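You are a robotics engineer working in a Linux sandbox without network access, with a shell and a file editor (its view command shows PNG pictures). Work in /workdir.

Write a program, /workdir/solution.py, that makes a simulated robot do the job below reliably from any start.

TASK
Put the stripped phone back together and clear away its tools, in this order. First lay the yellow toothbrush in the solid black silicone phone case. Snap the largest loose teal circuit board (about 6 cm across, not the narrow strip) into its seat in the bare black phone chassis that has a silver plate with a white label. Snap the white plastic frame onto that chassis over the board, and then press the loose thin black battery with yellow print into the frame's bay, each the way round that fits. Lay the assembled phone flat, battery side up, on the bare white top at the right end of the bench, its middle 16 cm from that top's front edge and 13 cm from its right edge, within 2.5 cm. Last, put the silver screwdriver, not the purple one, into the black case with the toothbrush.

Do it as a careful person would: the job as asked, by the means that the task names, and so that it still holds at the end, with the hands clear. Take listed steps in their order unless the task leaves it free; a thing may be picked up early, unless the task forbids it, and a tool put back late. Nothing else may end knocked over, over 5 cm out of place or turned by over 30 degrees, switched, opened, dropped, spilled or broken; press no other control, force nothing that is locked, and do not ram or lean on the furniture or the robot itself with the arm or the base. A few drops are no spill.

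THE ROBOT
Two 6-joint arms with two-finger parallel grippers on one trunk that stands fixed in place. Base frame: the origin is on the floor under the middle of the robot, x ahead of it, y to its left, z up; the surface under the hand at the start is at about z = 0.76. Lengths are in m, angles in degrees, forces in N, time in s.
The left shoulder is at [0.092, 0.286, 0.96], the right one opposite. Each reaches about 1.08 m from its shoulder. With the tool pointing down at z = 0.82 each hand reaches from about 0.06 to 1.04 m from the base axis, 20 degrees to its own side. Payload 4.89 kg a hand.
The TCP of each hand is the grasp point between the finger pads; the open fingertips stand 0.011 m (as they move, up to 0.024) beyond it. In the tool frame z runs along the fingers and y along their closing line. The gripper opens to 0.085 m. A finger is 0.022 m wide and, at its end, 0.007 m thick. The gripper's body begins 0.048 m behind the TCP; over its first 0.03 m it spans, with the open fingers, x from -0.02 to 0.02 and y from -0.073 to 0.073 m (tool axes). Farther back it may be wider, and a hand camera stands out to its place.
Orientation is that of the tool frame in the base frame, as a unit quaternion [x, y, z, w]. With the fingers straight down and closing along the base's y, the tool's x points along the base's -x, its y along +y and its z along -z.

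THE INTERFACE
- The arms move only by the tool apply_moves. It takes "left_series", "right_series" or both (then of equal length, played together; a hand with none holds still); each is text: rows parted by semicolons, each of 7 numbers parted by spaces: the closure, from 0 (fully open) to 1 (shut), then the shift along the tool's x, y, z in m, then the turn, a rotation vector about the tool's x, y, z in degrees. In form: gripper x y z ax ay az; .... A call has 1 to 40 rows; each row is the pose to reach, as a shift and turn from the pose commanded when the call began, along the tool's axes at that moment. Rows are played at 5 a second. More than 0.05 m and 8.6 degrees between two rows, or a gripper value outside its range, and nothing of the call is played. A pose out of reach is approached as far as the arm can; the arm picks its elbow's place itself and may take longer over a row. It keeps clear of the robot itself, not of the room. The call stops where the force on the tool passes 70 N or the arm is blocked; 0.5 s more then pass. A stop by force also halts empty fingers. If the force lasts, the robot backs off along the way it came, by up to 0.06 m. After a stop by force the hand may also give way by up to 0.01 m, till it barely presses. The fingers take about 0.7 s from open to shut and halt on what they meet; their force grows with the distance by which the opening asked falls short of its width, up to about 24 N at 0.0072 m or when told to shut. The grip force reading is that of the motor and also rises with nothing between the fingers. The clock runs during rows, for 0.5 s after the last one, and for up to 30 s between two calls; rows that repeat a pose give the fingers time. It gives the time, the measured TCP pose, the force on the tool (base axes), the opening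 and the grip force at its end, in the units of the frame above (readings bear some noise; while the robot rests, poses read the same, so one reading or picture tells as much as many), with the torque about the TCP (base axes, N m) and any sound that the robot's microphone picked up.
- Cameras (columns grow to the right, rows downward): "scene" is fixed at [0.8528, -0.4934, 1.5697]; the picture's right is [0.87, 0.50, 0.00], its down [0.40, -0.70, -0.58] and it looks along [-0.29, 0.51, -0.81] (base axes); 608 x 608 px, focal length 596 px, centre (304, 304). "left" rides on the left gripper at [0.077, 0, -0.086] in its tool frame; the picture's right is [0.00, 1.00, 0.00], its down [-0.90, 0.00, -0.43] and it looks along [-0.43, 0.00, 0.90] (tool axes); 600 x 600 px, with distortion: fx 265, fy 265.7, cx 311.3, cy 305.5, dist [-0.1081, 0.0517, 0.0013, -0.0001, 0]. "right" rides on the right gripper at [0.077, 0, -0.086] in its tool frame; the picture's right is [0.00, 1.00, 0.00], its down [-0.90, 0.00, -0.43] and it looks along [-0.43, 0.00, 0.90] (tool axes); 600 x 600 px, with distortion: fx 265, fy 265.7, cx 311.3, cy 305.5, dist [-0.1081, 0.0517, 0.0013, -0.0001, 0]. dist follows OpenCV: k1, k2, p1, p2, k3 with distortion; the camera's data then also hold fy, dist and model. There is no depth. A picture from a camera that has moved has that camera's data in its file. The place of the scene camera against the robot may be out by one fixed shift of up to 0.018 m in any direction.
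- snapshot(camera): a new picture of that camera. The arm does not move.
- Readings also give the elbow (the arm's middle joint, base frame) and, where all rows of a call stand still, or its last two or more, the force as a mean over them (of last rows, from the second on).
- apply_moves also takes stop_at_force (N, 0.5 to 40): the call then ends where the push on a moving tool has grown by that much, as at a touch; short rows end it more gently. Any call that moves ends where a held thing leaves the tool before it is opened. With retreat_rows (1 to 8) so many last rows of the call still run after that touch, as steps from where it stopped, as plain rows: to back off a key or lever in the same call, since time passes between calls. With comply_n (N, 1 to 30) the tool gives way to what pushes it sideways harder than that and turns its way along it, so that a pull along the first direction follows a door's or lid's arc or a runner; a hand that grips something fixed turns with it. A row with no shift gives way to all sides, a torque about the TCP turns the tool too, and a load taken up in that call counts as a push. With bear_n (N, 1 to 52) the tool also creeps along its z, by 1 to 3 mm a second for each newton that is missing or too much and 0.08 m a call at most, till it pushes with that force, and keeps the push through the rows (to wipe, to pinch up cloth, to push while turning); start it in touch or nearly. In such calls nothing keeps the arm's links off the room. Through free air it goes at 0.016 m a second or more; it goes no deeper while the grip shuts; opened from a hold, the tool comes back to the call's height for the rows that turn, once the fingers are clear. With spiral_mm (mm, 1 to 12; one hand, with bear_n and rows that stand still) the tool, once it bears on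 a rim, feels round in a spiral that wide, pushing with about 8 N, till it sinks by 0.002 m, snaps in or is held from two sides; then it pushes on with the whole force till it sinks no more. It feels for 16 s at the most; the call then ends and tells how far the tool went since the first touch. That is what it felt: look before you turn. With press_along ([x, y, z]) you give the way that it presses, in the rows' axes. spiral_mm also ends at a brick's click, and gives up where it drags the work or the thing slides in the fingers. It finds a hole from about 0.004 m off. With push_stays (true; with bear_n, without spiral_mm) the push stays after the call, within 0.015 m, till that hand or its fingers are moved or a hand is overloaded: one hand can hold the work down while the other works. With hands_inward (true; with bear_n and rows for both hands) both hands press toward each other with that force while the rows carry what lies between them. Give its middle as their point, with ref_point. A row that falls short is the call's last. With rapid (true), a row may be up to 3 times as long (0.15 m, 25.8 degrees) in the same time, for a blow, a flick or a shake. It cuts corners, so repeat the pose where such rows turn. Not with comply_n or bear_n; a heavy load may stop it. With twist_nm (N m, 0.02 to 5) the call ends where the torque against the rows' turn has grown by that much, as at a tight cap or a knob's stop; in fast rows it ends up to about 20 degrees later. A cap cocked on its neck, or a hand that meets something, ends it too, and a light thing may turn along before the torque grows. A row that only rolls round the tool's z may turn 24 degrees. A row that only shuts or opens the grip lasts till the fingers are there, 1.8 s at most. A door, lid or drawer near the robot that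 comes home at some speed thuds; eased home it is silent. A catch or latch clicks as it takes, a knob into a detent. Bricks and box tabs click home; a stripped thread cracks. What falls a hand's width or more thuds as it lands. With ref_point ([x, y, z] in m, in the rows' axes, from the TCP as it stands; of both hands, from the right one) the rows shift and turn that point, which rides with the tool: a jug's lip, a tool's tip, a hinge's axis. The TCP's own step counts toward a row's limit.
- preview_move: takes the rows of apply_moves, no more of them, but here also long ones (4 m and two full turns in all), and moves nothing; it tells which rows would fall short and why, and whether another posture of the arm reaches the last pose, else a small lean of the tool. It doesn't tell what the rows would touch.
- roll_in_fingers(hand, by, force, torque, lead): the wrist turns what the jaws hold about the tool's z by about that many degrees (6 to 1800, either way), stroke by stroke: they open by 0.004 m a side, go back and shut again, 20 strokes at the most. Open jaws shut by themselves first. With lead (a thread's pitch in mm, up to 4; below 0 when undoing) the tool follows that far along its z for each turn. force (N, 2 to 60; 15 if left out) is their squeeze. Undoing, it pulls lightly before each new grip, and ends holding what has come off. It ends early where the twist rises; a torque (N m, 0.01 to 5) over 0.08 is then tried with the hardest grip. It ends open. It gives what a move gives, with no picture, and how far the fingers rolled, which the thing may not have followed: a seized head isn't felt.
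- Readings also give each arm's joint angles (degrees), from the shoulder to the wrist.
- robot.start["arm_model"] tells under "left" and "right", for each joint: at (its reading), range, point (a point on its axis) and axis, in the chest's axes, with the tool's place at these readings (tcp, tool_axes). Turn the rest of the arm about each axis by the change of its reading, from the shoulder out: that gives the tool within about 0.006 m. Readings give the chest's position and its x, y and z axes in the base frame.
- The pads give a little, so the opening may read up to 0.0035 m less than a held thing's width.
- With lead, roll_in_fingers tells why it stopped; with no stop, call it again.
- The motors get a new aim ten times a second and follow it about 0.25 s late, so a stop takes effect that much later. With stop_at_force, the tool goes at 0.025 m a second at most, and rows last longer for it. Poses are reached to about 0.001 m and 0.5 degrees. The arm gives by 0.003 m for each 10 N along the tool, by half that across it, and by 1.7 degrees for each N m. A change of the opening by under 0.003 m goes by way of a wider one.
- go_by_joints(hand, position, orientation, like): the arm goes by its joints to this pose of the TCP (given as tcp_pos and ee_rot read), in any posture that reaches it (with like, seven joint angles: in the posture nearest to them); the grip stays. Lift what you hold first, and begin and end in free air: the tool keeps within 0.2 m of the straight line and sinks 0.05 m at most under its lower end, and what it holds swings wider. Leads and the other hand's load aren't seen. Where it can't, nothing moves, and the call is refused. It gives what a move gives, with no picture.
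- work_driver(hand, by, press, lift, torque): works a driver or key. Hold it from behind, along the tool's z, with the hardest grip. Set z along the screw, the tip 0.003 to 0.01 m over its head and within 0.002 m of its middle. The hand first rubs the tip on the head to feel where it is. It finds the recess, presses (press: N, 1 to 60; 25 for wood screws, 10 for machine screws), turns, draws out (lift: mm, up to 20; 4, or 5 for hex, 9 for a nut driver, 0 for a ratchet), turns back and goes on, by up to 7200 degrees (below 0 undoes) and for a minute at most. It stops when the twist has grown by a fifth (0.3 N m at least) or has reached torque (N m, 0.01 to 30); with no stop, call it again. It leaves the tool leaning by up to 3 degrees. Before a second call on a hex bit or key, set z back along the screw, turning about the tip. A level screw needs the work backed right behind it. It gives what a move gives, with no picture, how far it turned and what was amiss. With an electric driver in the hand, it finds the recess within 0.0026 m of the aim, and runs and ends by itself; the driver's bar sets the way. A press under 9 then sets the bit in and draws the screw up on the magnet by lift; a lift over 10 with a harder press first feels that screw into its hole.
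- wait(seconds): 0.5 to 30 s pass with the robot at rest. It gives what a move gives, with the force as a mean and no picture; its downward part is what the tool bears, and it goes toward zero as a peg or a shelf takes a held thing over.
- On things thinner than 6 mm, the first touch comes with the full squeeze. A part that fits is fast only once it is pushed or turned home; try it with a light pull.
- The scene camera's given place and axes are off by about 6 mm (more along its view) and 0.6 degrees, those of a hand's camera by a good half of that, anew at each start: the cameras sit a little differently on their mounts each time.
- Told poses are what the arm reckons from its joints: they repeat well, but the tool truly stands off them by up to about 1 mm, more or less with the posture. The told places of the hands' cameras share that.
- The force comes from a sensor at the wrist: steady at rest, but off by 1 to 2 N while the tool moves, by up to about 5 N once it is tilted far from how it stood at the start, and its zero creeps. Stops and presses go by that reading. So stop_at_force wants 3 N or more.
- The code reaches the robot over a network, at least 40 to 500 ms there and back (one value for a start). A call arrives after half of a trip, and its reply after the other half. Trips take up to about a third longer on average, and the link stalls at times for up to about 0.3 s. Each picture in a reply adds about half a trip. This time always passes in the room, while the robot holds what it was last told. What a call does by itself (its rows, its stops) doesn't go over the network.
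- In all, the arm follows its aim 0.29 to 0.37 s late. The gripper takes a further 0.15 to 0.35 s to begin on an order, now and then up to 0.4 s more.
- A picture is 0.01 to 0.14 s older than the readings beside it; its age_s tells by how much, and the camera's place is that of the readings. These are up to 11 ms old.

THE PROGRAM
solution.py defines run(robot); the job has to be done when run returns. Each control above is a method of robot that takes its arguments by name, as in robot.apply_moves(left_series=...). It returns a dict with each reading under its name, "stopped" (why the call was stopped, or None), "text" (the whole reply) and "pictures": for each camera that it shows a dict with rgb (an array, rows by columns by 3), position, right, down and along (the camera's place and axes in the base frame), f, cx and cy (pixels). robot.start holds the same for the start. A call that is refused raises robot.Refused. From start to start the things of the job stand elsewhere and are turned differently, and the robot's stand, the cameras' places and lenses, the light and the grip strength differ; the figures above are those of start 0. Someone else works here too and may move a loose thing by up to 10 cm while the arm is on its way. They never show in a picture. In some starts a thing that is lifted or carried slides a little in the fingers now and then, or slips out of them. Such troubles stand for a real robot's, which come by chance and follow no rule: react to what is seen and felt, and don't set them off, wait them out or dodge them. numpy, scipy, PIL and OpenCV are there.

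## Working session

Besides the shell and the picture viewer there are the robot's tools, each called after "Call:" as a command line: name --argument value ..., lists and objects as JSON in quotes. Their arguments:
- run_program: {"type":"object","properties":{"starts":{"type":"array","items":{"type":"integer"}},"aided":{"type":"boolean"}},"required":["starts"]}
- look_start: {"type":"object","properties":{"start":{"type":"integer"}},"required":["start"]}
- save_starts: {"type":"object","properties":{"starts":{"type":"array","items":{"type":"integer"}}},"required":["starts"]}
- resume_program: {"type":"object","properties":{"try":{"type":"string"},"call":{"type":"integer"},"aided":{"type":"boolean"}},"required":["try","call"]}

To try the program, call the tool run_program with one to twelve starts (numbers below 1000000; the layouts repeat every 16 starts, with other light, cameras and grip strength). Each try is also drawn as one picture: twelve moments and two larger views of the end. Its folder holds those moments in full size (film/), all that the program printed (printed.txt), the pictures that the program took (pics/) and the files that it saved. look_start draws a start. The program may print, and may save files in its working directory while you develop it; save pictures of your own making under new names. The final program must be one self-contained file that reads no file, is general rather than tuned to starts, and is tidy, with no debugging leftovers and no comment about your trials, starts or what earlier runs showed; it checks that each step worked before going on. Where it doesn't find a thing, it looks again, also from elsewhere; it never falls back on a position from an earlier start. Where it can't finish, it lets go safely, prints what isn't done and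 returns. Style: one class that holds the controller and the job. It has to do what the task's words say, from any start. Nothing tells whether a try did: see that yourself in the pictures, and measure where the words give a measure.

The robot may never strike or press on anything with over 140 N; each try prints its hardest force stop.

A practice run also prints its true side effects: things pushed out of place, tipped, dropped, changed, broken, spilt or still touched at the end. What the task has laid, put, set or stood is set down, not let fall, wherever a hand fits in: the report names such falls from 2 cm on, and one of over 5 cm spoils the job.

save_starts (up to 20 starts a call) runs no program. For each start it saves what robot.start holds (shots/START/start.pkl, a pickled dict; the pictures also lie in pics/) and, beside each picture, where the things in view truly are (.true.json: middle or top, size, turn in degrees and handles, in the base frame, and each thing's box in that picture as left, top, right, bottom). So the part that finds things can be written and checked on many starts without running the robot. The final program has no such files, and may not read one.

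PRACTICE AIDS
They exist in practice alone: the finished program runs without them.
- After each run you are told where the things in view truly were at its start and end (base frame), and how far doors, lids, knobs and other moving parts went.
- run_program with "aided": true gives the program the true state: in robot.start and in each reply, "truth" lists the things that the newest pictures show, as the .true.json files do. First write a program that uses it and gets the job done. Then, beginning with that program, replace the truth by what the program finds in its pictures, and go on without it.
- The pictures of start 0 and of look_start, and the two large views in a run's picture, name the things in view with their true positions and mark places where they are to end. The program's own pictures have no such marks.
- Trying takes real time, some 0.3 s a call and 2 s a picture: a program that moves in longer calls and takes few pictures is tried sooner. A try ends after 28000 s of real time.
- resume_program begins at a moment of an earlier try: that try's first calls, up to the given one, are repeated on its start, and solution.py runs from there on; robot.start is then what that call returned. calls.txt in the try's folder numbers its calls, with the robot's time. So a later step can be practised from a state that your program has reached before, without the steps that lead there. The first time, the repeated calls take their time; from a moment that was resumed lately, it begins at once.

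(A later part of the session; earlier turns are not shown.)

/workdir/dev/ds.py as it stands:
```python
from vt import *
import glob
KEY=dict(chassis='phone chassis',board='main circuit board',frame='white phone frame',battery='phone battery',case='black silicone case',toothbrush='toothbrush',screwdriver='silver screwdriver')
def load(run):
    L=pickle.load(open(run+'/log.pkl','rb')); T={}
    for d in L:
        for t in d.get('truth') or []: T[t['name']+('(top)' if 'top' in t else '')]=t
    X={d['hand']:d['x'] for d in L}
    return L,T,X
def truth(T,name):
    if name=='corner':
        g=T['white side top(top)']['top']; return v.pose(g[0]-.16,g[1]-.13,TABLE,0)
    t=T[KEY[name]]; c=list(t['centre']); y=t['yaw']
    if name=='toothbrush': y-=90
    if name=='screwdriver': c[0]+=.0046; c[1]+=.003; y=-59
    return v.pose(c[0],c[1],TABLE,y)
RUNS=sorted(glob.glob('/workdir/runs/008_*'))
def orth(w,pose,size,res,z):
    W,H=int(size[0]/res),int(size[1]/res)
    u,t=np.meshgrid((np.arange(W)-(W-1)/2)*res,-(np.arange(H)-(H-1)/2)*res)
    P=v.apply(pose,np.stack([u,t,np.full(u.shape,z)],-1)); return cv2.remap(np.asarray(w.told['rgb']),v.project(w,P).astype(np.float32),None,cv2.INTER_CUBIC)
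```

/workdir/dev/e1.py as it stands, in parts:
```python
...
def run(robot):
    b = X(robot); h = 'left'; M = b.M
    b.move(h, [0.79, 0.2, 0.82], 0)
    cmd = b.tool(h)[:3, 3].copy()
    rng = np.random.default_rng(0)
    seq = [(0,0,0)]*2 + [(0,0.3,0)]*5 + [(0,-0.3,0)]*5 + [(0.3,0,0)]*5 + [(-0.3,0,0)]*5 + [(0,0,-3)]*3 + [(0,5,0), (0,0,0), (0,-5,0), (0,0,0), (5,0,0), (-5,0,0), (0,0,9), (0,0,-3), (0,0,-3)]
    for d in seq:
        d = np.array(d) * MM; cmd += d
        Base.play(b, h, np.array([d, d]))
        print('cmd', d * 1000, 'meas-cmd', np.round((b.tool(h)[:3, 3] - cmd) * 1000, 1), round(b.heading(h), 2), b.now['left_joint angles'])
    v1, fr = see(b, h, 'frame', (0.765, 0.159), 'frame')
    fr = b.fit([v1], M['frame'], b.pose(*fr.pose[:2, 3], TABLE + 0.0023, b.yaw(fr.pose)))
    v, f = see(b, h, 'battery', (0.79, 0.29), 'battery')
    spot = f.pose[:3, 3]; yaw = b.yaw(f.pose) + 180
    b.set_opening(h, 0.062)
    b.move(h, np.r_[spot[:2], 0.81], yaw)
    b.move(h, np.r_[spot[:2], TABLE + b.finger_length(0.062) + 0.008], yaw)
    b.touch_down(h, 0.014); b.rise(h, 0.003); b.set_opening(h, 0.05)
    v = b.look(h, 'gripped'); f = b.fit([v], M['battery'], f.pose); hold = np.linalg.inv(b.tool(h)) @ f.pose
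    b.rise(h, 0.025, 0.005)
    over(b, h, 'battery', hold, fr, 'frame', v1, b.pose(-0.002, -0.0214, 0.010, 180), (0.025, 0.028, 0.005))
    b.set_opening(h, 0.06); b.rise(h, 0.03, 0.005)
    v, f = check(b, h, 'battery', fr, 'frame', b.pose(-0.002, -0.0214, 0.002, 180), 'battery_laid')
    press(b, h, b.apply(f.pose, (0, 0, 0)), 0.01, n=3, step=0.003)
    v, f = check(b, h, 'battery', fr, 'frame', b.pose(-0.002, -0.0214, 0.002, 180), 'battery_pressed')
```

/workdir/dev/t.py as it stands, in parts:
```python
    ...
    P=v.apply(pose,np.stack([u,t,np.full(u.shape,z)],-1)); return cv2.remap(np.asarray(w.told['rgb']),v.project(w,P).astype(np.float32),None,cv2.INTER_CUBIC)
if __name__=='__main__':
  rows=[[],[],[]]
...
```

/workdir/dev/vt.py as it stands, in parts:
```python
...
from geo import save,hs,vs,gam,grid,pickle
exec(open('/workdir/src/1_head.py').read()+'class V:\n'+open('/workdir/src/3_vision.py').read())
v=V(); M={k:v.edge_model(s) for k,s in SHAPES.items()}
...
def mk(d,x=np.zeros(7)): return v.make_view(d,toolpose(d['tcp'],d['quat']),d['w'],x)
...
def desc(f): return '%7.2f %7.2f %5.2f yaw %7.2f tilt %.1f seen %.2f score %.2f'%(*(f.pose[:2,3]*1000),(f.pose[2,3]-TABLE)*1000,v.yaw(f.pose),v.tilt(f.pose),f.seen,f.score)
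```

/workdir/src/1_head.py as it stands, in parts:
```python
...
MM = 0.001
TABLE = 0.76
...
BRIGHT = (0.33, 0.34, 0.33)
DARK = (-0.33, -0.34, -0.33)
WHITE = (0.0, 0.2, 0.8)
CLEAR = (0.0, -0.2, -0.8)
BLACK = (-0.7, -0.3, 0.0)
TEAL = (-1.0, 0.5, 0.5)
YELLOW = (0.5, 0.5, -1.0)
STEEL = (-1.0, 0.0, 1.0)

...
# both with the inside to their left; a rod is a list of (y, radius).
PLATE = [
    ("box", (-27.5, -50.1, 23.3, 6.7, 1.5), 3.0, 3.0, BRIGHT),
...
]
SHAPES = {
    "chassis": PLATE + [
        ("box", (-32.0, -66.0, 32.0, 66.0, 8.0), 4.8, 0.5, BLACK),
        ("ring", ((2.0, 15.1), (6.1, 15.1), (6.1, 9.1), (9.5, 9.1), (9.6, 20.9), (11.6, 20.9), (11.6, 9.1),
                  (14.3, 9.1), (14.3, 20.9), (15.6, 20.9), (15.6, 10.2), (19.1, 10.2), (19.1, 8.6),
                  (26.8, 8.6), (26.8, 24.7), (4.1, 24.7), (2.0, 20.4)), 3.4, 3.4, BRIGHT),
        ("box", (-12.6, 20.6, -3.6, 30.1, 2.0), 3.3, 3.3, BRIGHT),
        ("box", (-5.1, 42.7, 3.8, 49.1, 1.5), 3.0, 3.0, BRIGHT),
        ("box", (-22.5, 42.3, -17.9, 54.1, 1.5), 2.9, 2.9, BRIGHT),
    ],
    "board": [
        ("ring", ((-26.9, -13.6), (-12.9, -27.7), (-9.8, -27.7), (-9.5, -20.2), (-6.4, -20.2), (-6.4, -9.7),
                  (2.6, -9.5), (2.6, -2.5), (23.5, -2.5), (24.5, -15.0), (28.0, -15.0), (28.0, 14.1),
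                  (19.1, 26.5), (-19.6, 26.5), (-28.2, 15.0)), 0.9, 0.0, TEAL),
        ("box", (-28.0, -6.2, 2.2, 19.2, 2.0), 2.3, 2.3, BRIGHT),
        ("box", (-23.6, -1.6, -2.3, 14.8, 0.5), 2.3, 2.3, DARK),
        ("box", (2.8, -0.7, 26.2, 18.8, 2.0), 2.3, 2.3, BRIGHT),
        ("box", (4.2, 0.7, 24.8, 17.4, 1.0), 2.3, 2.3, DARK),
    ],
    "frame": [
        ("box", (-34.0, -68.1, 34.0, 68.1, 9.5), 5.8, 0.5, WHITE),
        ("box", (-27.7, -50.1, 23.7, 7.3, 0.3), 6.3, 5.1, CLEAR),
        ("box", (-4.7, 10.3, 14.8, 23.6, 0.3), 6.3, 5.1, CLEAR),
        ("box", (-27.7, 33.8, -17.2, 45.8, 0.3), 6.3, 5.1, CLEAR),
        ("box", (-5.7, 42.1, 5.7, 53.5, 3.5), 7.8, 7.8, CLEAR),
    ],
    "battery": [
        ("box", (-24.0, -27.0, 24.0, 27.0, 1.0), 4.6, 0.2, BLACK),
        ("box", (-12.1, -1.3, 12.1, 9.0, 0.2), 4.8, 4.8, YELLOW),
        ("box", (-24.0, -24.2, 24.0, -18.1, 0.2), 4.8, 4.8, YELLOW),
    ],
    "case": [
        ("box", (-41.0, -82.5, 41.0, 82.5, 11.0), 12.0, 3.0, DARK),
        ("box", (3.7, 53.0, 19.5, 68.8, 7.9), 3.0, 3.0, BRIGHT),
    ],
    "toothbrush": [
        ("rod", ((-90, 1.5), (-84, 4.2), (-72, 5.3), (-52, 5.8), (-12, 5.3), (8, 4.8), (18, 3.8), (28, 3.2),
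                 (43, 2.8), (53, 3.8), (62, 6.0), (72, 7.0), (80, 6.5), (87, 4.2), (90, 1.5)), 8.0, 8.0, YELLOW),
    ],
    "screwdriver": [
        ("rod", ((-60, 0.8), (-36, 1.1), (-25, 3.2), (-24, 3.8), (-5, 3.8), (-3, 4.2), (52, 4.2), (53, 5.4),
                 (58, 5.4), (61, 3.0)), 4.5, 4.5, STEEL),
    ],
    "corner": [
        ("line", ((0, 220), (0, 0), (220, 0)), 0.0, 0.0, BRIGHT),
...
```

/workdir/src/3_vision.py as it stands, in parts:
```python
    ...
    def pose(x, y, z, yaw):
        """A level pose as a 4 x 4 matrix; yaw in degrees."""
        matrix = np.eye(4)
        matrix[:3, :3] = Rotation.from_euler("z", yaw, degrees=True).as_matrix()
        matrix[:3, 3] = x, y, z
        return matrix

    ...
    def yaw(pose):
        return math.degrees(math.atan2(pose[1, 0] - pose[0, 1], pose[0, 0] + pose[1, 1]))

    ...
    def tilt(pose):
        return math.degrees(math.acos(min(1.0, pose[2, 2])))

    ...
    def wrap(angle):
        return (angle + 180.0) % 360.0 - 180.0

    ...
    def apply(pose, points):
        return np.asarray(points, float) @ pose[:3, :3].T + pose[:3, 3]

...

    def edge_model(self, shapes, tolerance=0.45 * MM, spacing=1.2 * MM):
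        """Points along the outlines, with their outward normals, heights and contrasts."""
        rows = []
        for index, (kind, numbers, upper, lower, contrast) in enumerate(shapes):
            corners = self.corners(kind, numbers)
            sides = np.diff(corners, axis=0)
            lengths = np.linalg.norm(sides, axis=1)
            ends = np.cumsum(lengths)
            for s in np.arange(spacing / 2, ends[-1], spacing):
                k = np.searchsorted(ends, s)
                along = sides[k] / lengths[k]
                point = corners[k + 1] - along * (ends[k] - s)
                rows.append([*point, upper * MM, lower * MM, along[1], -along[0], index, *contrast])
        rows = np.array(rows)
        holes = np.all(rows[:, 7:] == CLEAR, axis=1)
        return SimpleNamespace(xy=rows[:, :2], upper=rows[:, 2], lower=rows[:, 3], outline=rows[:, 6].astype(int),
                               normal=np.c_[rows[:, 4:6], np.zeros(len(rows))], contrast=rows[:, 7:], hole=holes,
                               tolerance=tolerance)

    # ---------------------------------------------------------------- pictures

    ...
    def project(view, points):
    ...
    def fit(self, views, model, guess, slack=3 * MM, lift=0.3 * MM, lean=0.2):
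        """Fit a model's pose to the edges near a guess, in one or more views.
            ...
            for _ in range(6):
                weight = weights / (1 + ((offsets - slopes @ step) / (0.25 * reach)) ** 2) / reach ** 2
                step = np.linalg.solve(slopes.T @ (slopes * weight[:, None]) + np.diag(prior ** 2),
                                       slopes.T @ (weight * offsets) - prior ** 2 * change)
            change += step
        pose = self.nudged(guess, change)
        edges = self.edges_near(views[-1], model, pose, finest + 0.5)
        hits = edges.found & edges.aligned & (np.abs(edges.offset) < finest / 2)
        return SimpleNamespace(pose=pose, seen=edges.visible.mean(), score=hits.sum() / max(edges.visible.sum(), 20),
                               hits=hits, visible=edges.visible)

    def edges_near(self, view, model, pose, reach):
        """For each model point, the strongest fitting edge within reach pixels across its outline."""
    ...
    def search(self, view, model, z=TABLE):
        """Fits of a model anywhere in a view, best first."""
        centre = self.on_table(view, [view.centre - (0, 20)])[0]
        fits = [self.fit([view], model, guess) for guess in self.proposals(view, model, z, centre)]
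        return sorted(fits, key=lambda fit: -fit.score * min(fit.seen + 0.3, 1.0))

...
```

View /workdir/dev/a.png

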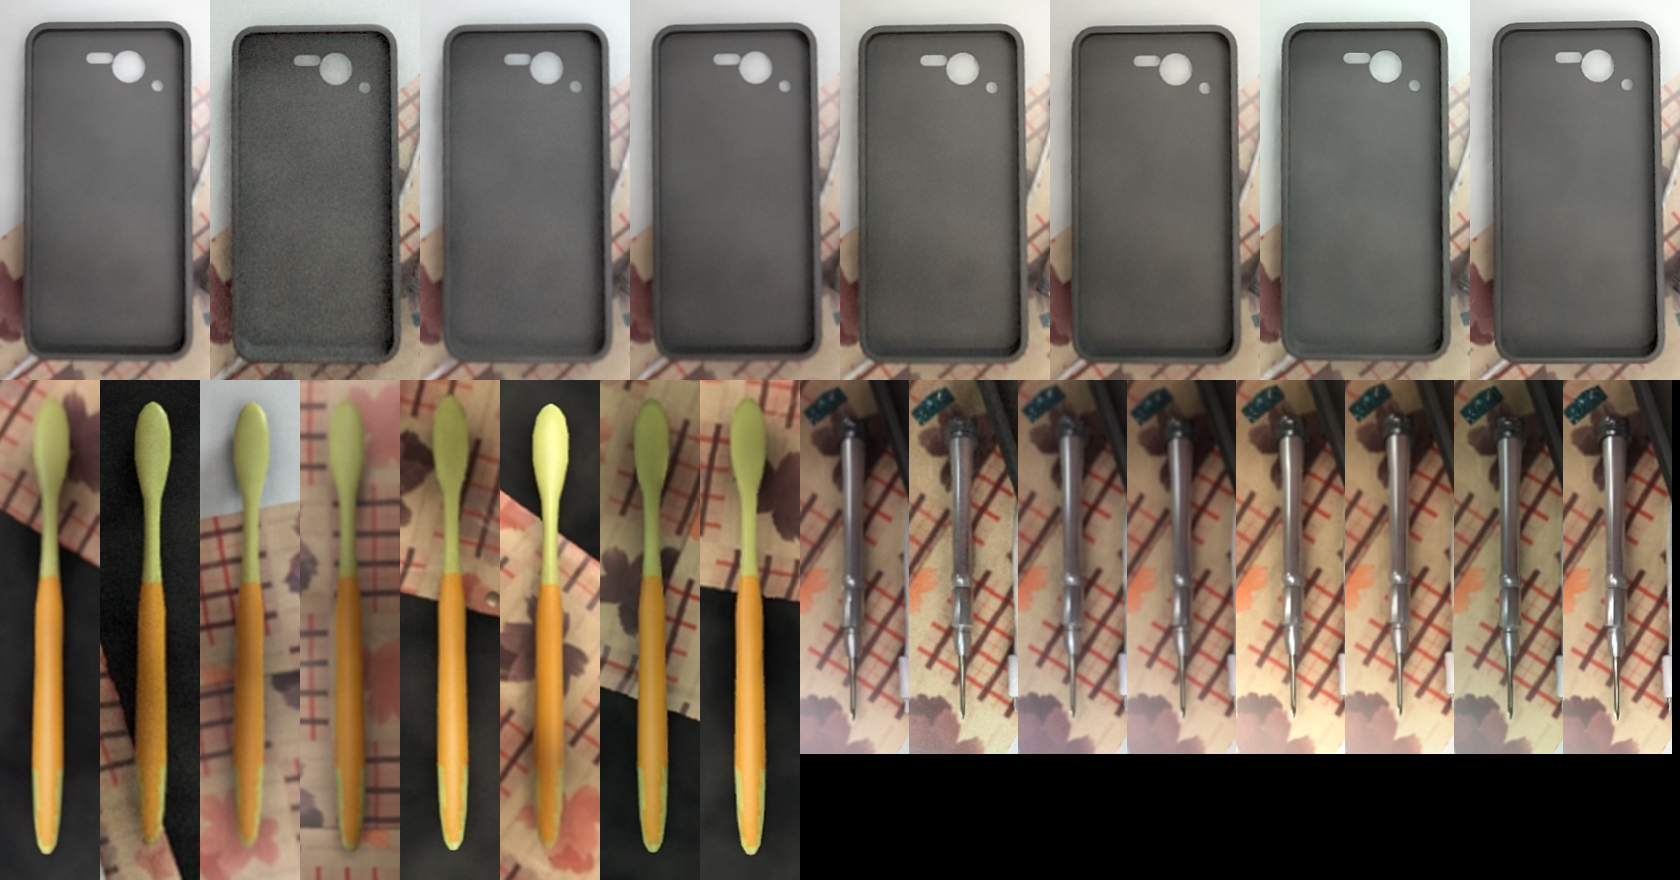

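```bash
cd /workdir/dev && cat > refine.py <<'E'
from ds import *
def residuals(views,m,pose):
    R=[]
    for w in views:
        e=v.edges_near(w,m,pose,3.0); ok=e.found&e.aligned
        def d(delta): return np.sum((v.project(w,v.apply(pose,e.points+delta))-e.pixels)*e.across,1)/1e-4*MM
        J=np.c_[d(np.array([1e-4,0,0])),d(np.array([0,1e-4,0])),d(np.array([0,0,1e-4])),d(1e-4*m.normal*np.array([1,0,0])*(abs(m.normal[:,:1])>0)),d(1e-4*m.normal*np.array([0,1,0]))]
        R.append((m.outline[ok],J[ok],e.offset[ok],np.bincount(m.outline[e.visible],minlength=m.outline.max()+1)))
    return R
def report(R,shapes):
    o=np.hstack([r[0] for r in R]); J=np.vstack([r[1] for r in R]); y=np.hstack([r[2] for r in R]); n=sum(r[3] for r in R)
    for k in range(len(shapes)):
        s=o==k; x=np.zeros(5)
        for _ in range(10):
            w=1/(1+((y[s]-J[s]@x)/0.5)**2); x=np.linalg.solve(J[s].T@(J[s]*w[:,None])+np.eye(5)*0.3,J[s].T@(w*y[s]))
        print('  %d %s dx %.2f dy %.2f dz %.2f growx %.2f growy %.2f  hit %.2f'%(k,shapes[k][0],*x,(abs(y[s]-J[s]@x)<1).sum()/max(n[k],1)))
def multi(n,m,L,T,X,lean=0.05,lift=0.05*MM):
    g=truth(T,n); ws=[]
    for d in L:
        w=mk(d,X[d['hand']]); 
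        if (d['hand']=='left')!=(n in ('chassis','board','frame','battery')): continue
        if np.linalg.norm(w.position-g[:3,3])>0.25: continue
        f=v.fit([w],m,g)
        if f.seen>.7 and f.score>.4: ws.append(w)
    return ws,v.fit(ws,m,g,lift=lift,lean=lean)
if __name__=='__main__':
  for n in sys.argv[1].split(','):
    m=M[n]; R=[]; print(n)
    for run in RUNS:
        L,T,X=load(run); ws,f=multi(n,m,L,T,X,lean=3 if n=='case' else .05,lift=2*MM if n=='case' else .05*MM); R+=residuals(ws,m,f.pose)
        if n=='case': print(len(ws),np.round((f.pose[:3,3]-truth(T,n)[:3,3])*1000,1),np.round(np.degrees(f.pose[2,:2]),1))
    print(len(R),'views'); report(R,SHAPES[n])
E
python3 - <<'E'
p='/workdir/src/1_head.py'
s=open(p).read()
a=s.index('    "case": ['); b=s.index('    "screwdriver": [')
s=s[:a]+'''    "case": [
        ("box", (-41.0, -82.5, 41.0, 82.5, 11.0), 12.0, 3.0, DARK),
        ("box", (3.7, 53.0, 19.5, 68.8, 7.9), 3.0, 3.0, BRIGHT),
        ("box", (-9.5, 62.5, 3.0, 67.5, 2.5), 3.0, 3.0, BRIGHT),
        ("box", (23.5, 48.0, 29.0, 53.5, 2.75), 3.0, 3.0, BRIGHT),
    ],
    "toothbrush": [
        ("rod", ((-90, 1.5), (-84, 4.2), (-72, 5.3), (-52, 5.8), (-12, 5.3), (8, 4.8), (18, 3.8)), 6.0, 6.0, YELLOW),
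        ("rod", ((18, 3.8), (28, 3.2), (43, 2.8), (53, 3.8), (62, 6.0), (72, 7.0), (80, 6.5), (87, 4.2), (90, 1.5)),
         11.0, 11.0, YELLOW),
        ("line", ((4.0, 18.0), (-4.0, 18.0)), 10.0, 10.0, (1, -1, 0)),
    ],
'''+s[b:]
open(p,'w').write(s)
E
(python3 refine.py chassis,board,frame > /tmp/a.txt &  python3 refine.py battery,case,toothbrush,screwdriver > /tmp/b.txt; wait); cat /tmp/a.txt /tmp/b.txt
```

```text
chassis
22 views
  0 box dx -0.08 dy 0.03 dz -0.01 growx -0.07 growy 0.02  hit 0.94
  1 box dx -0.11 dy 0.13 dz 0.07 growx -0.12 growy -0.13  hit 0.82
  2 box dx -0.04 dy 0.02 dz -0.05 growx -0.03 growy -0.06  hit 0.96
  3 box dx -0.15 dy 0.07 dz -0.20 growx -0.08 growy -0.10  hit 0.93
  4 box dx -0.12 dy -0.05 dz -0.04 growx 0.05 growy -0.12  hit 0.88
  5 box dx -0.08 dy 0.04 dz -0.10 growx 0.10 growy -0.15  hit 0.92
  6 box dx 0.24 dy -0.18 dz -0.29 growx 0.03 growy 0.05  hit 0.74
  7 ring dx -0.18 dy 0.05 dz -0.26 growx -0.23 growy -0.08  hit 0.85
  8 box dx -0.16 dy 0.09 dz -0.12 growx -0.16 growy -0.14  hit 0.98
  9 box dx -0.11 dy 0.08 dz -0.16 growx -0.38 growy -0.20  hit 0.94
  10 box dx -0.08 dy 0.11 dz 0.12 growx -0.31 growy -0.34  hit 0.94
board
54 views
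  0 ring dx -0.29 dy 0.15 dz 0.21 growx 0.12 growy 0.12  hit 0.75
  1 box dx 0.27 dy 0.00 dz -0.15 growx -0.49 growy 0.07  hit 0.86
  2 box dx 0.38 dy -0.16 dz 0.00 growx -0.02 growy 0.20  hit 0.83
  3 box dx 0.13 dy 0.05 dz -0.22 growx -0.11 growy 0.07  hit 0.77
  4 box dx 0.02 dy -0.06 dz 0.00 growx -0.07 growy -0.14  hit 0.88
frame
15 views
  0 box dx -0.02 dy 0.02 dz 0.37 growx 0.07 growy 0.07  hit 0.93
  1 box dx -0.02 dy -0.01 dz 0.01 growx 0.27 growy 0.29  hit 0.93
  2 box dx -0.04 dy 0.28 dz -0.29 growx 0.20 growy 0.31  hit 0.96
  3 box dx -0.12 dy 0.36 dz 0.31 growx 0.10 growy 0.38  hit 0.91
  4 box dx -0.06 dy -0.55 dz -0.35 growx -0.08 growy -0.16  hit 0.95
battery
16 views
  0 box dx 0.02 dy -0.01 dz 0.11 growx 0.25 growy 0.30  hit 0.89
  1 box dx -0.53 dy -0.12 dz -0.92 growx 0.14 growy -0.13  hit 0.60
  2 box dx 0.10 dy 0.14 dz -0.46 growx 0.28 growy -0.08  hit 0.77
case
3 [-1.8  0.1  0.2] [ 1.6 -1.2]
2 [ 0.1  0.6 -0.4] [ 1.7 -1.4]
2 [-0.3  0.6  0.2] [ 1.7 -1.2]
3 [-0.4  0.2 -0.8] [ 1.6 -1.4]
2 [ 1.3 -0.4 -0.2] [ 1.6 -1.5]
2 [ 0.4  0.7 -0.2] [ 1.5 -1.3]
2 [-0.6 -0.7  0. ] [ 1.5 -1.3]
2 [-1.2 -0.4 -0.5] [ 0.8 -0.1]
18 views
  0 box dx 0.05 dy 0.03 dz 0.12 growx -0.01 growy -0.15  hit 0.83
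  1 box dx -0.55 dy 1.00 dz -0.39 growx 0.25 growy 0.39  hit 0.96
  2 box dx -0.80 dy 1.35 dz -0.36 growx 0.04 growy 0.08  hit 0.62
  3 box dx -0.24 dy 1.17 dz -0.56 growx -0.25 growy -0.03  hit 0.85
toothbrush
21 views
  0 rod dx -0.01 dy 0.34 dz 0.64 growx 0.12 growy -0.13  hit 0.60
  1 rod dx -0.12 dy -0.79 dz 0.87 growx 0.13 growy -0.39  hit 0.60
  2 line dx -0.00 dy 0.45 dz 2.95 growx 0.00 growy 0.45  hit 0.46
screwdriver
48 views
  0 rod dx -0.10 dy -0.55 dz 0.40 growx -0.17 growy 0.56  hit 0.48
```

```bash
cd /workdir && python3 - <<'E'
p='/workdir/src/1_head.py'
s=open(p).read()
a=s.index('PLATE = [')
s=s[:a]+'''SHAPES = {
    "plate": [
        ("box", (-27.8, -49.9, 22.9, 6.9, 1.5), 3.0, 3.0, BRIGHT),
        ("box", (-16.4, -26.0, 14.7, -0.9, 2.0), 3.0, 3.0, BRIGHT),
        ("box", (-25.4, 0.1, -21.6, 3.9, 1.9), 3.0, 3.0, DARK),
        ("box", (16.3, -47.3, 20.0, -43.6, 1.8), 3.0, 3.0, DARK),
        ("box", (-25.2, -32.2, -23.7, -12.8, 0.6), 3.0, 3.0, DARK),
        ("box", (18.8, -26.1, 20.3, -6.8, 0.6), 3.0, 3.0, DARK),
    ],
    "tray": [
        ("box", (-32.0, -66.0, 32.0, 66.0, 8.0), 4.6, 0.3, BLACK),
    ],
    "board seat": [
        ("ring", ((1.7, 15.3), (5.7, 15.3), (5.7, 9.3), (9.1, 9.3), (9.2, 21.1), (11.2, 21.1), (11.2, 9.3),
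                  (13.9, 9.3), (13.9, 21.1), (15.2, 21.1), (15.2, 10.4), (18.7, 10.4), (18.7, 8.8),
                  (26.3, 8.8), (26.3, 24.9), (3.7, 24.9), (1.7, 20.6)), 3.2, 3.2, BRIGHT),
        ("box", (-12.9, 21.0, -4.1, 30.3, 2.0), 3.2, 3.2, BRIGHT),
        ("box", (-5.2, 43.1, 3.2, 49.2, 1.5), 3.0, 3.0, BRIGHT),
        ("box", (-22.6, 42.8, -18.4, 54.2, 1.5), 3.0, 3.0, BRIGHT),
    ],
    "board": [
        ("ring", ((-27.0, -13.6), (-13.0, -27.7), (-9.8, -27.7), (-9.5, -20.2), (-6.4, -20.2), (-6.4, -9.7),
                  (2.6, -9.5), (2.6, -2.5), (23.5, -2.5), (24.5, -15.0), (28.2, -15.0), (28.2, 14.1),
                  (19.1, 26.6), (-19.6, 26.6), (-28.2, 15.0)), 1.1, 0.2, TEAL),
        ("box", (-27.0, -6.4, 2.3, 19.1, 2.0), 2.2, 2.2, BRIGHT),
        ("box", (-22.9, -2.1, -1.7, 14.7, 0.5), 2.3, 2.3, DARK),
        ("box", (3.3, -0.9, 26.5, 18.8, 2.0), 2.2, 2.2, BRIGHT),
        ("box", (4.6, 0.6, 25.0, 17.1, 1.0), 2.3, 2.3, DARK),
    ],
    "frame": [
        ("box", (-34.1, -68.2, 34.1, 68.2, 9.5), 6.2, 0.9, WHITE),
        ("box", (-28.0, -50.4, 24.0, 7.6, 0.3), 6.4, 5.1, CLEAR),
        ("box", (-4.9, 10.3, 15.0, 24.2, 0.3), 6.3, 5.0, CLEAR),
        ("box", (-27.9, 33.8, -17.2, 46.5, 0.3), 6.5, 5.3, CLEAR),
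        ("box", (-5.7, 41.7, 5.6, 52.8, 3.5), 7.5, 7.5, CLEAR),
    ],
    "cell": [
        ("box", (-24.2, -27.2, 24.2, 27.2, 1.0), 4.7, 0.3, BLACK),
    ],
    "print": [
        ("box", (-12.4, -1.2, 12.0, 8.9, 0.2), 4.6, 4.6, YELLOW),
        ("box", (-24.2, -24.1, 24.2, -18.0, 0.2), 4.6, 4.6, YELLOW),
    ],
    "case": [
        ("box", (-41.0, -82.4, 41.0, 82.4, 11.0), 12.0, 3.0, DARK),
        ("box", (2.9, 53.7, 19.2, 70.1, 8.0), 2.7, 2.7, BRIGHT),
        ("box", (-10.3, 63.8, 2.2, 68.9, 2.5), 2.7, 2.7, BRIGHT),
        ("box", (23.4, 49.2, 28.7, 54.7, 2.6), 2.7, 2.7, BRIGHT),
    ],
    "toothbrush": [
        ("rod", ((-90, 1.5), (-84, 4.2), (-72, 5.4), (-52, 5.9), (-12, 5.4), (8, 4.9), (18, 3.9)), 6.5, 6.5, YELLOW),
        ("rod", ((18, 3.9), (28, 3.3), (43, 2.9), (53, 3.9), (62, 6.1), (72, 7.1), (80, 6.5), (86, 4.4), (89, 1.5)),
         12.0, 12.0, YELLOW),
        ("line", ((4.0, 18.3), (-4.0, 18.3)), 12.0, 12.0, ORANGE),
    ],
    "screwdriver": [
        ("rod", ((-61, 0.8), (-36, 1.1), (-25, 3.1), (-24, 3.7), (-5, 3.7), (-3, 4.1), (52, 4.1), (53, 5.3),
                 (58, 5.3), (61, 3.0)), 4.8, 4.8, STEEL),
    ],
    "corner": [
        ("line", ((0, 200), (0, 0), (200, 0)), 0.0, 0.0, BRIGHT),
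    ],
}
'''
s=s.replace("STEEL = (","ORANGE = (1.0, -1.0, 0.0)\nSTEEL = (")
open(p,'w').write(s)
E
cd dev && python3 - <<'E'
from vt import *
S=SHAPES
M['chassis']=v.edge_model(S['plate']+S['tray']+S['board seat']); M['under']=v.edge_model(S['plate']+S['tray']); M['battery']=v.edge_model(S['cell']+S['print'])
L=pickle.load(open('../runs/006_start0/log.pkl','rb')); print([d['name'] for d in L])
x=np.load('x0.npy'); W={d['name']:mk(d,x) for d in L}
def rel(c,f): return '%s yaw %.2f tilt %.1f sc %.2f'%(np.round((np.linalg.inv(c.pose)@f.pose)[:3,3]*1000,2),v.wrap(v.yaw(f.pose)-v.yaw(c.pose)),v.tilt(f.pose),f.score)
g=v.pose(.7635,.1595,TABLE,-90.6)
for n in W:
    w=W[n]
    if n.startswith('board_') and n[6:] in('laid','pressed'):
        c=v.fit([w],M['under'],g,lift=.05*MM); print(n,desc(c)); 
        for lift in (.05,3): print('    ',rel(c,v.fit([w],M['board'],c.pose@v.pose(.0003,.036,.003,0),lift=lift*MM,lean=lift)))
    if n.startswith('frame_') and n[6:] in('laid','pressed'):
        c=v.fit([w],M['plate'],g,lift=.05*MM); print(n,desc(c)); 
        for lift in (.05,3): print('    ',rel(c,v.fit([w],M['frame'],c.pose@v.pose(0,0,.0017,0),lift=lift*MM,lean=lift)))
    if n.startswith('battery_') and n[8:] in('laid','pressed'):
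        c=v.fit([w],M['frame'],g@v.pose(0,0,.0019,0),lift=.05*MM); print(n,desc(c)); 
        for lift in (.05,3): print('    ',rel(c,v.fit([w],M['print'],c.pose@v.pose(-.002,-.0214,.0013,0),lift=lift*MM,lean=lift)))
E
```

```text
['chassis', 'board', 'board_gripped', 'board_held', 'board_over0', 'board_over1', 'board_down', 'board_laid', 'board_pressed', 'frame', 'frame_gripped', 'frame_held', 'frame_over0', 'frame_over1', 'frame_down', 'frame_laid', 'frame_pressed', 'battery', 'battery_gripped', 'battery_held', 'battery_over0', 'battery_over1', 'battery_down', 'battery_laid', 'battery_pressed']
board_laid  762.26  159.40  0.01 yaw  -90.59 tilt 0.0 seen 0.88 score 0.86
     [ 0.57 35.92  3.  ] yaw 0.00 tilt 0.0 sc 0.75
     [ 0.61 35.75  3.75] yaw 0.13 tilt 1.0 sc 0.76
board_pressed  762.98  158.77  0.00 yaw  -90.61 tilt 0.0 seen 0.89 score 0.86
     [ 0.25 36.25  3.  ] yaw 0.00 tilt 0.0 sc 0.75
     [ 0.27 36.03  3.88] yaw -0.06 tilt 0.8 sc 0.77
frame_laid  763.42  159.20 -0.00 yaw  -90.59 tilt 0.0 seen 1.00 score 0.96
     [ 0.05 -0.49  1.7 ] yaw 0.16 tilt 0.0 sc 0.96
     [ 0.05 -0.52  1.69] yaw 0.16 tilt 0.2 sc 0.97
frame_pressed  764.54  159.15 -0.01 yaw  -90.57 tilt 0.0 seen 1.00 score 0.92
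     [ 0.09 -0.6   1.69] yaw 0.07 tilt 0.0 sc 0.95
     [ 0.1  -0.63  1.58] yaw 0.09 tilt 0.2 sc 0.96
battery_laid  764.21  158.93  1.89 yaw  -90.42 tilt 0.0 seen 1.00 score 0.97
     [ -3.02 -20.8    1.3 ] yaw 0.16 tilt 0.0 sc 0.81
     [ -3.32 -20.36   4.27] yaw 1.39 tilt 0.7 sc 0.76
battery_pressed  765.91  158.74  1.90 yaw  -90.39 tilt 0.0 seen 1.00 score 0.96
     [ -2.58 -21.66   1.3 ] yaw 0.25 tilt 0.0 sc 0.82
     [ -1.61 -21.31   5.  ] yaw 1.41 tilt 0.8 sc 0.80
```

```bash
cd /workdir && python3 - <<'E'
p='/workdir/src/3_vision.py'
s=open(p).read()
a=s.index('    def edge_model('); b=s.index('    # ---------------------------------------------------------------- pictures')
s=s[:a]+'''    def edge_model(self, pieces, tolerance=0.45, spacing=1.2 * MM):
        """Points along the outlines of a thing's pieces, with their outward normals, heights and contrasts."""
        rows = []
        for piece in pieces:
            x, y, z = np.array(SEATS.get(piece, (0, 0, 0)) if piece != pieces[0] else (0, 0, 0)) * MM
            for kind, numbers, upper, lower, contrast in SHAPES[piece]:
                corners = self.corners(kind, numbers) + (x, y)
                sides = np.diff(corners, axis=0)
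                lengths = np.linalg.norm(sides, axis=1)
                ends = np.cumsum(lengths)
                for s in np.arange(spacing / 2, ends[-1], spacing):
                    k = np.searchsorted(ends, s)
                    along = sides[k] / lengths[k]
                    point = corners[k + 1] - along * (ends[k] - s)
                    rows.append([*point, z + upper * MM, z + lower * MM, along[1], -along[0], ends[-1], *contrast])
        rows = np.array(rows)
        return SimpleNamespace(xy=rows[:, :2], upper=rows[:, 2], lower=rows[:, 3], worth=rows[:, 6] ** -0.5,
                               normal=np.c_[rows[:, 4:6], np.zeros(len(rows))], contrast=rows[:, 7:],
                               hole=np.all(rows[:, 7:] == CLEAR, axis=1), tolerance=tolerance * MM)

'''+s[b:]
s=s.replace('''        return SimpleNamespace(pose=pose, seen=edges.visible.mean(), score=hits.sum() / max(edges.visible.sum(), 20),
                               hits=hits, visible=edges.visible)''','''        score = model.worth[hits].sum() / max(model.worth[edges.visible].sum(), 0.2 * model.worth.sum())
        return SimpleNamespace(pose=pose, seen=edges.visible.mean(), score=score, view=views[-1],
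                               hits=hits, visible=edges.visible)''')
open(p,'w').write(s)
p='/workdir/src/1_head.py'
s=open(p).read()
s+='''
# Where the parts sit in the chassis, in mm.
SEATS = {"board": (0.3, 36.2, 3.3), "frame": (0.1, -0.6, 1.7), "print": (-2.2, -22.2, 3.0)}

'''
open(p,'w').write(s)
E
cd dev && cat > t.py <<'E'
from ds import *
rod=SHAPES['screwdriver'][0]
for c in eval(sys.argv[1]):
  SHAPES['x']=[rod[:4]+(c,)]; m=v.edge_model(['x'],float(sys.argv[2])); print(c)
  for run in RUNS[::2]:
    L,T,X=load(run); g=truth(T,'screwdriver'); s=''; worst=(0,); wc=0
    for d in L:
        if d['name'] in ('sr1','sr2','sr3','screwdriver','case'):
            w=mk(d,X[d['hand']]); fs=v.search(w,m); best=None
            for f in fs:
                ok=np.linalg.norm(f.pose[:2,3]-g[:2,3])<.012
                k=f.score*min(f.seen+.3,1)
                if ok and best is None: best=(k,abs(v.wrap(v.yaw(f.pose)-v.yaw(g)))>15)
                if not ok and np.linalg.norm(f.pose[:2,3]-g[:2,3])>.04:
                    if d['name'][:2]!='sr': wc=max(wc,k)
                    elif k>worst[0]: worst=(k,d['name'],np.round(f.pose[:2,3]-truth(T,'corner')[:2,3],2))
            s+=' %s'%('  -  ' if best is None else '%.2f%s'%(best[0],'F' if best[1] else ' '))
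    print('  ',run[-7:],s,'| close false %.2f | false %.2f'%(wc,worst[0]),*worst[1:])
E
sed -i "s/^v=V(); M=.*/v=V(); M={}/" vt.py
(python3 t.py "[(-1,0,1),(-1,0,.5)]" 0.6 > /tmp/a.txt &  python3 t.py "[(-1,0,.75),(-.6,-.4,.5)]" 0.6 > /tmp/b.txt; wait); cat /tmp/a.txt /tmp/b.txt
```

```text
(-1, 0, 1)
   _start1  0.69  0.67  0.37  0.59  0.46  | close false 0.25 | false 0.53 sr1 [0.42 0.35]
   start12  0.72    -   0.64  0.59  0.47  | close false 0.00 | false 0.68 sr1 [0.1  0.64]
   start15  0.66    -   0.53  0.48  0.49  | close false 0.00 | false 0.61 sr1 [0.09 0.64]
   _start5  0.62  0.63  0.54  0.59  0.44  | close false 0.28 | false 0.64 sr1 [0.1  0.63]
(-1, 0, 0.5)
   _start1    -     -     -   0.43    -   | close false 0.61 | false 0.76 sr1 [0.28 0.24]
   start12    -     -     -     -     -   | close false 0.47 | false 0.89 sr1 [0.27 0.23]
   start15    -     -     -   0.42    -   | close false 0.46 | false 0.67 sr3 [0.29 0.25]
   _start5    -   0.33    -     -     -   | close false 0.62 | false 0.88 sr1 [0.28 0.24]
(-1, 0, 0.75)
   _start1  0.60    -     -   0.48    -   | close false 0.59 | false 0.74 sr1 [0.29 0.26]
   start12  0.54    -   0.57  0.48    -   | close false 0.36 | false 0.80 sr1 [0.16 0.49]
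   start15  0.59    -   0.68  0.54    -   | close false 0.50 | false 0.66 sr3 [0.29 0.25]
   _start5  0.61    -   0.67  0.61    -   | close false 0.57 | false 0.60 sr1 [0.3  0.26]
(-0.6, -0.4, 0.5)
   _start1    -     -     -   0.48    -   | close false 0.67 | false 0.75 sr1 [0.28 0.24]
   start12    -     -     -     -     -   | close false 0.49 | false 0.90 sr1 [0.27 0.23]
   start15    -     -     -   0.45    -   | close false 0.46 | false 0.67 sr3 [0.29 0.25]
   _start5    -     -     -     -     -   | close false 0.59 | false 0.88 sr1 [0.27 0.24]
```

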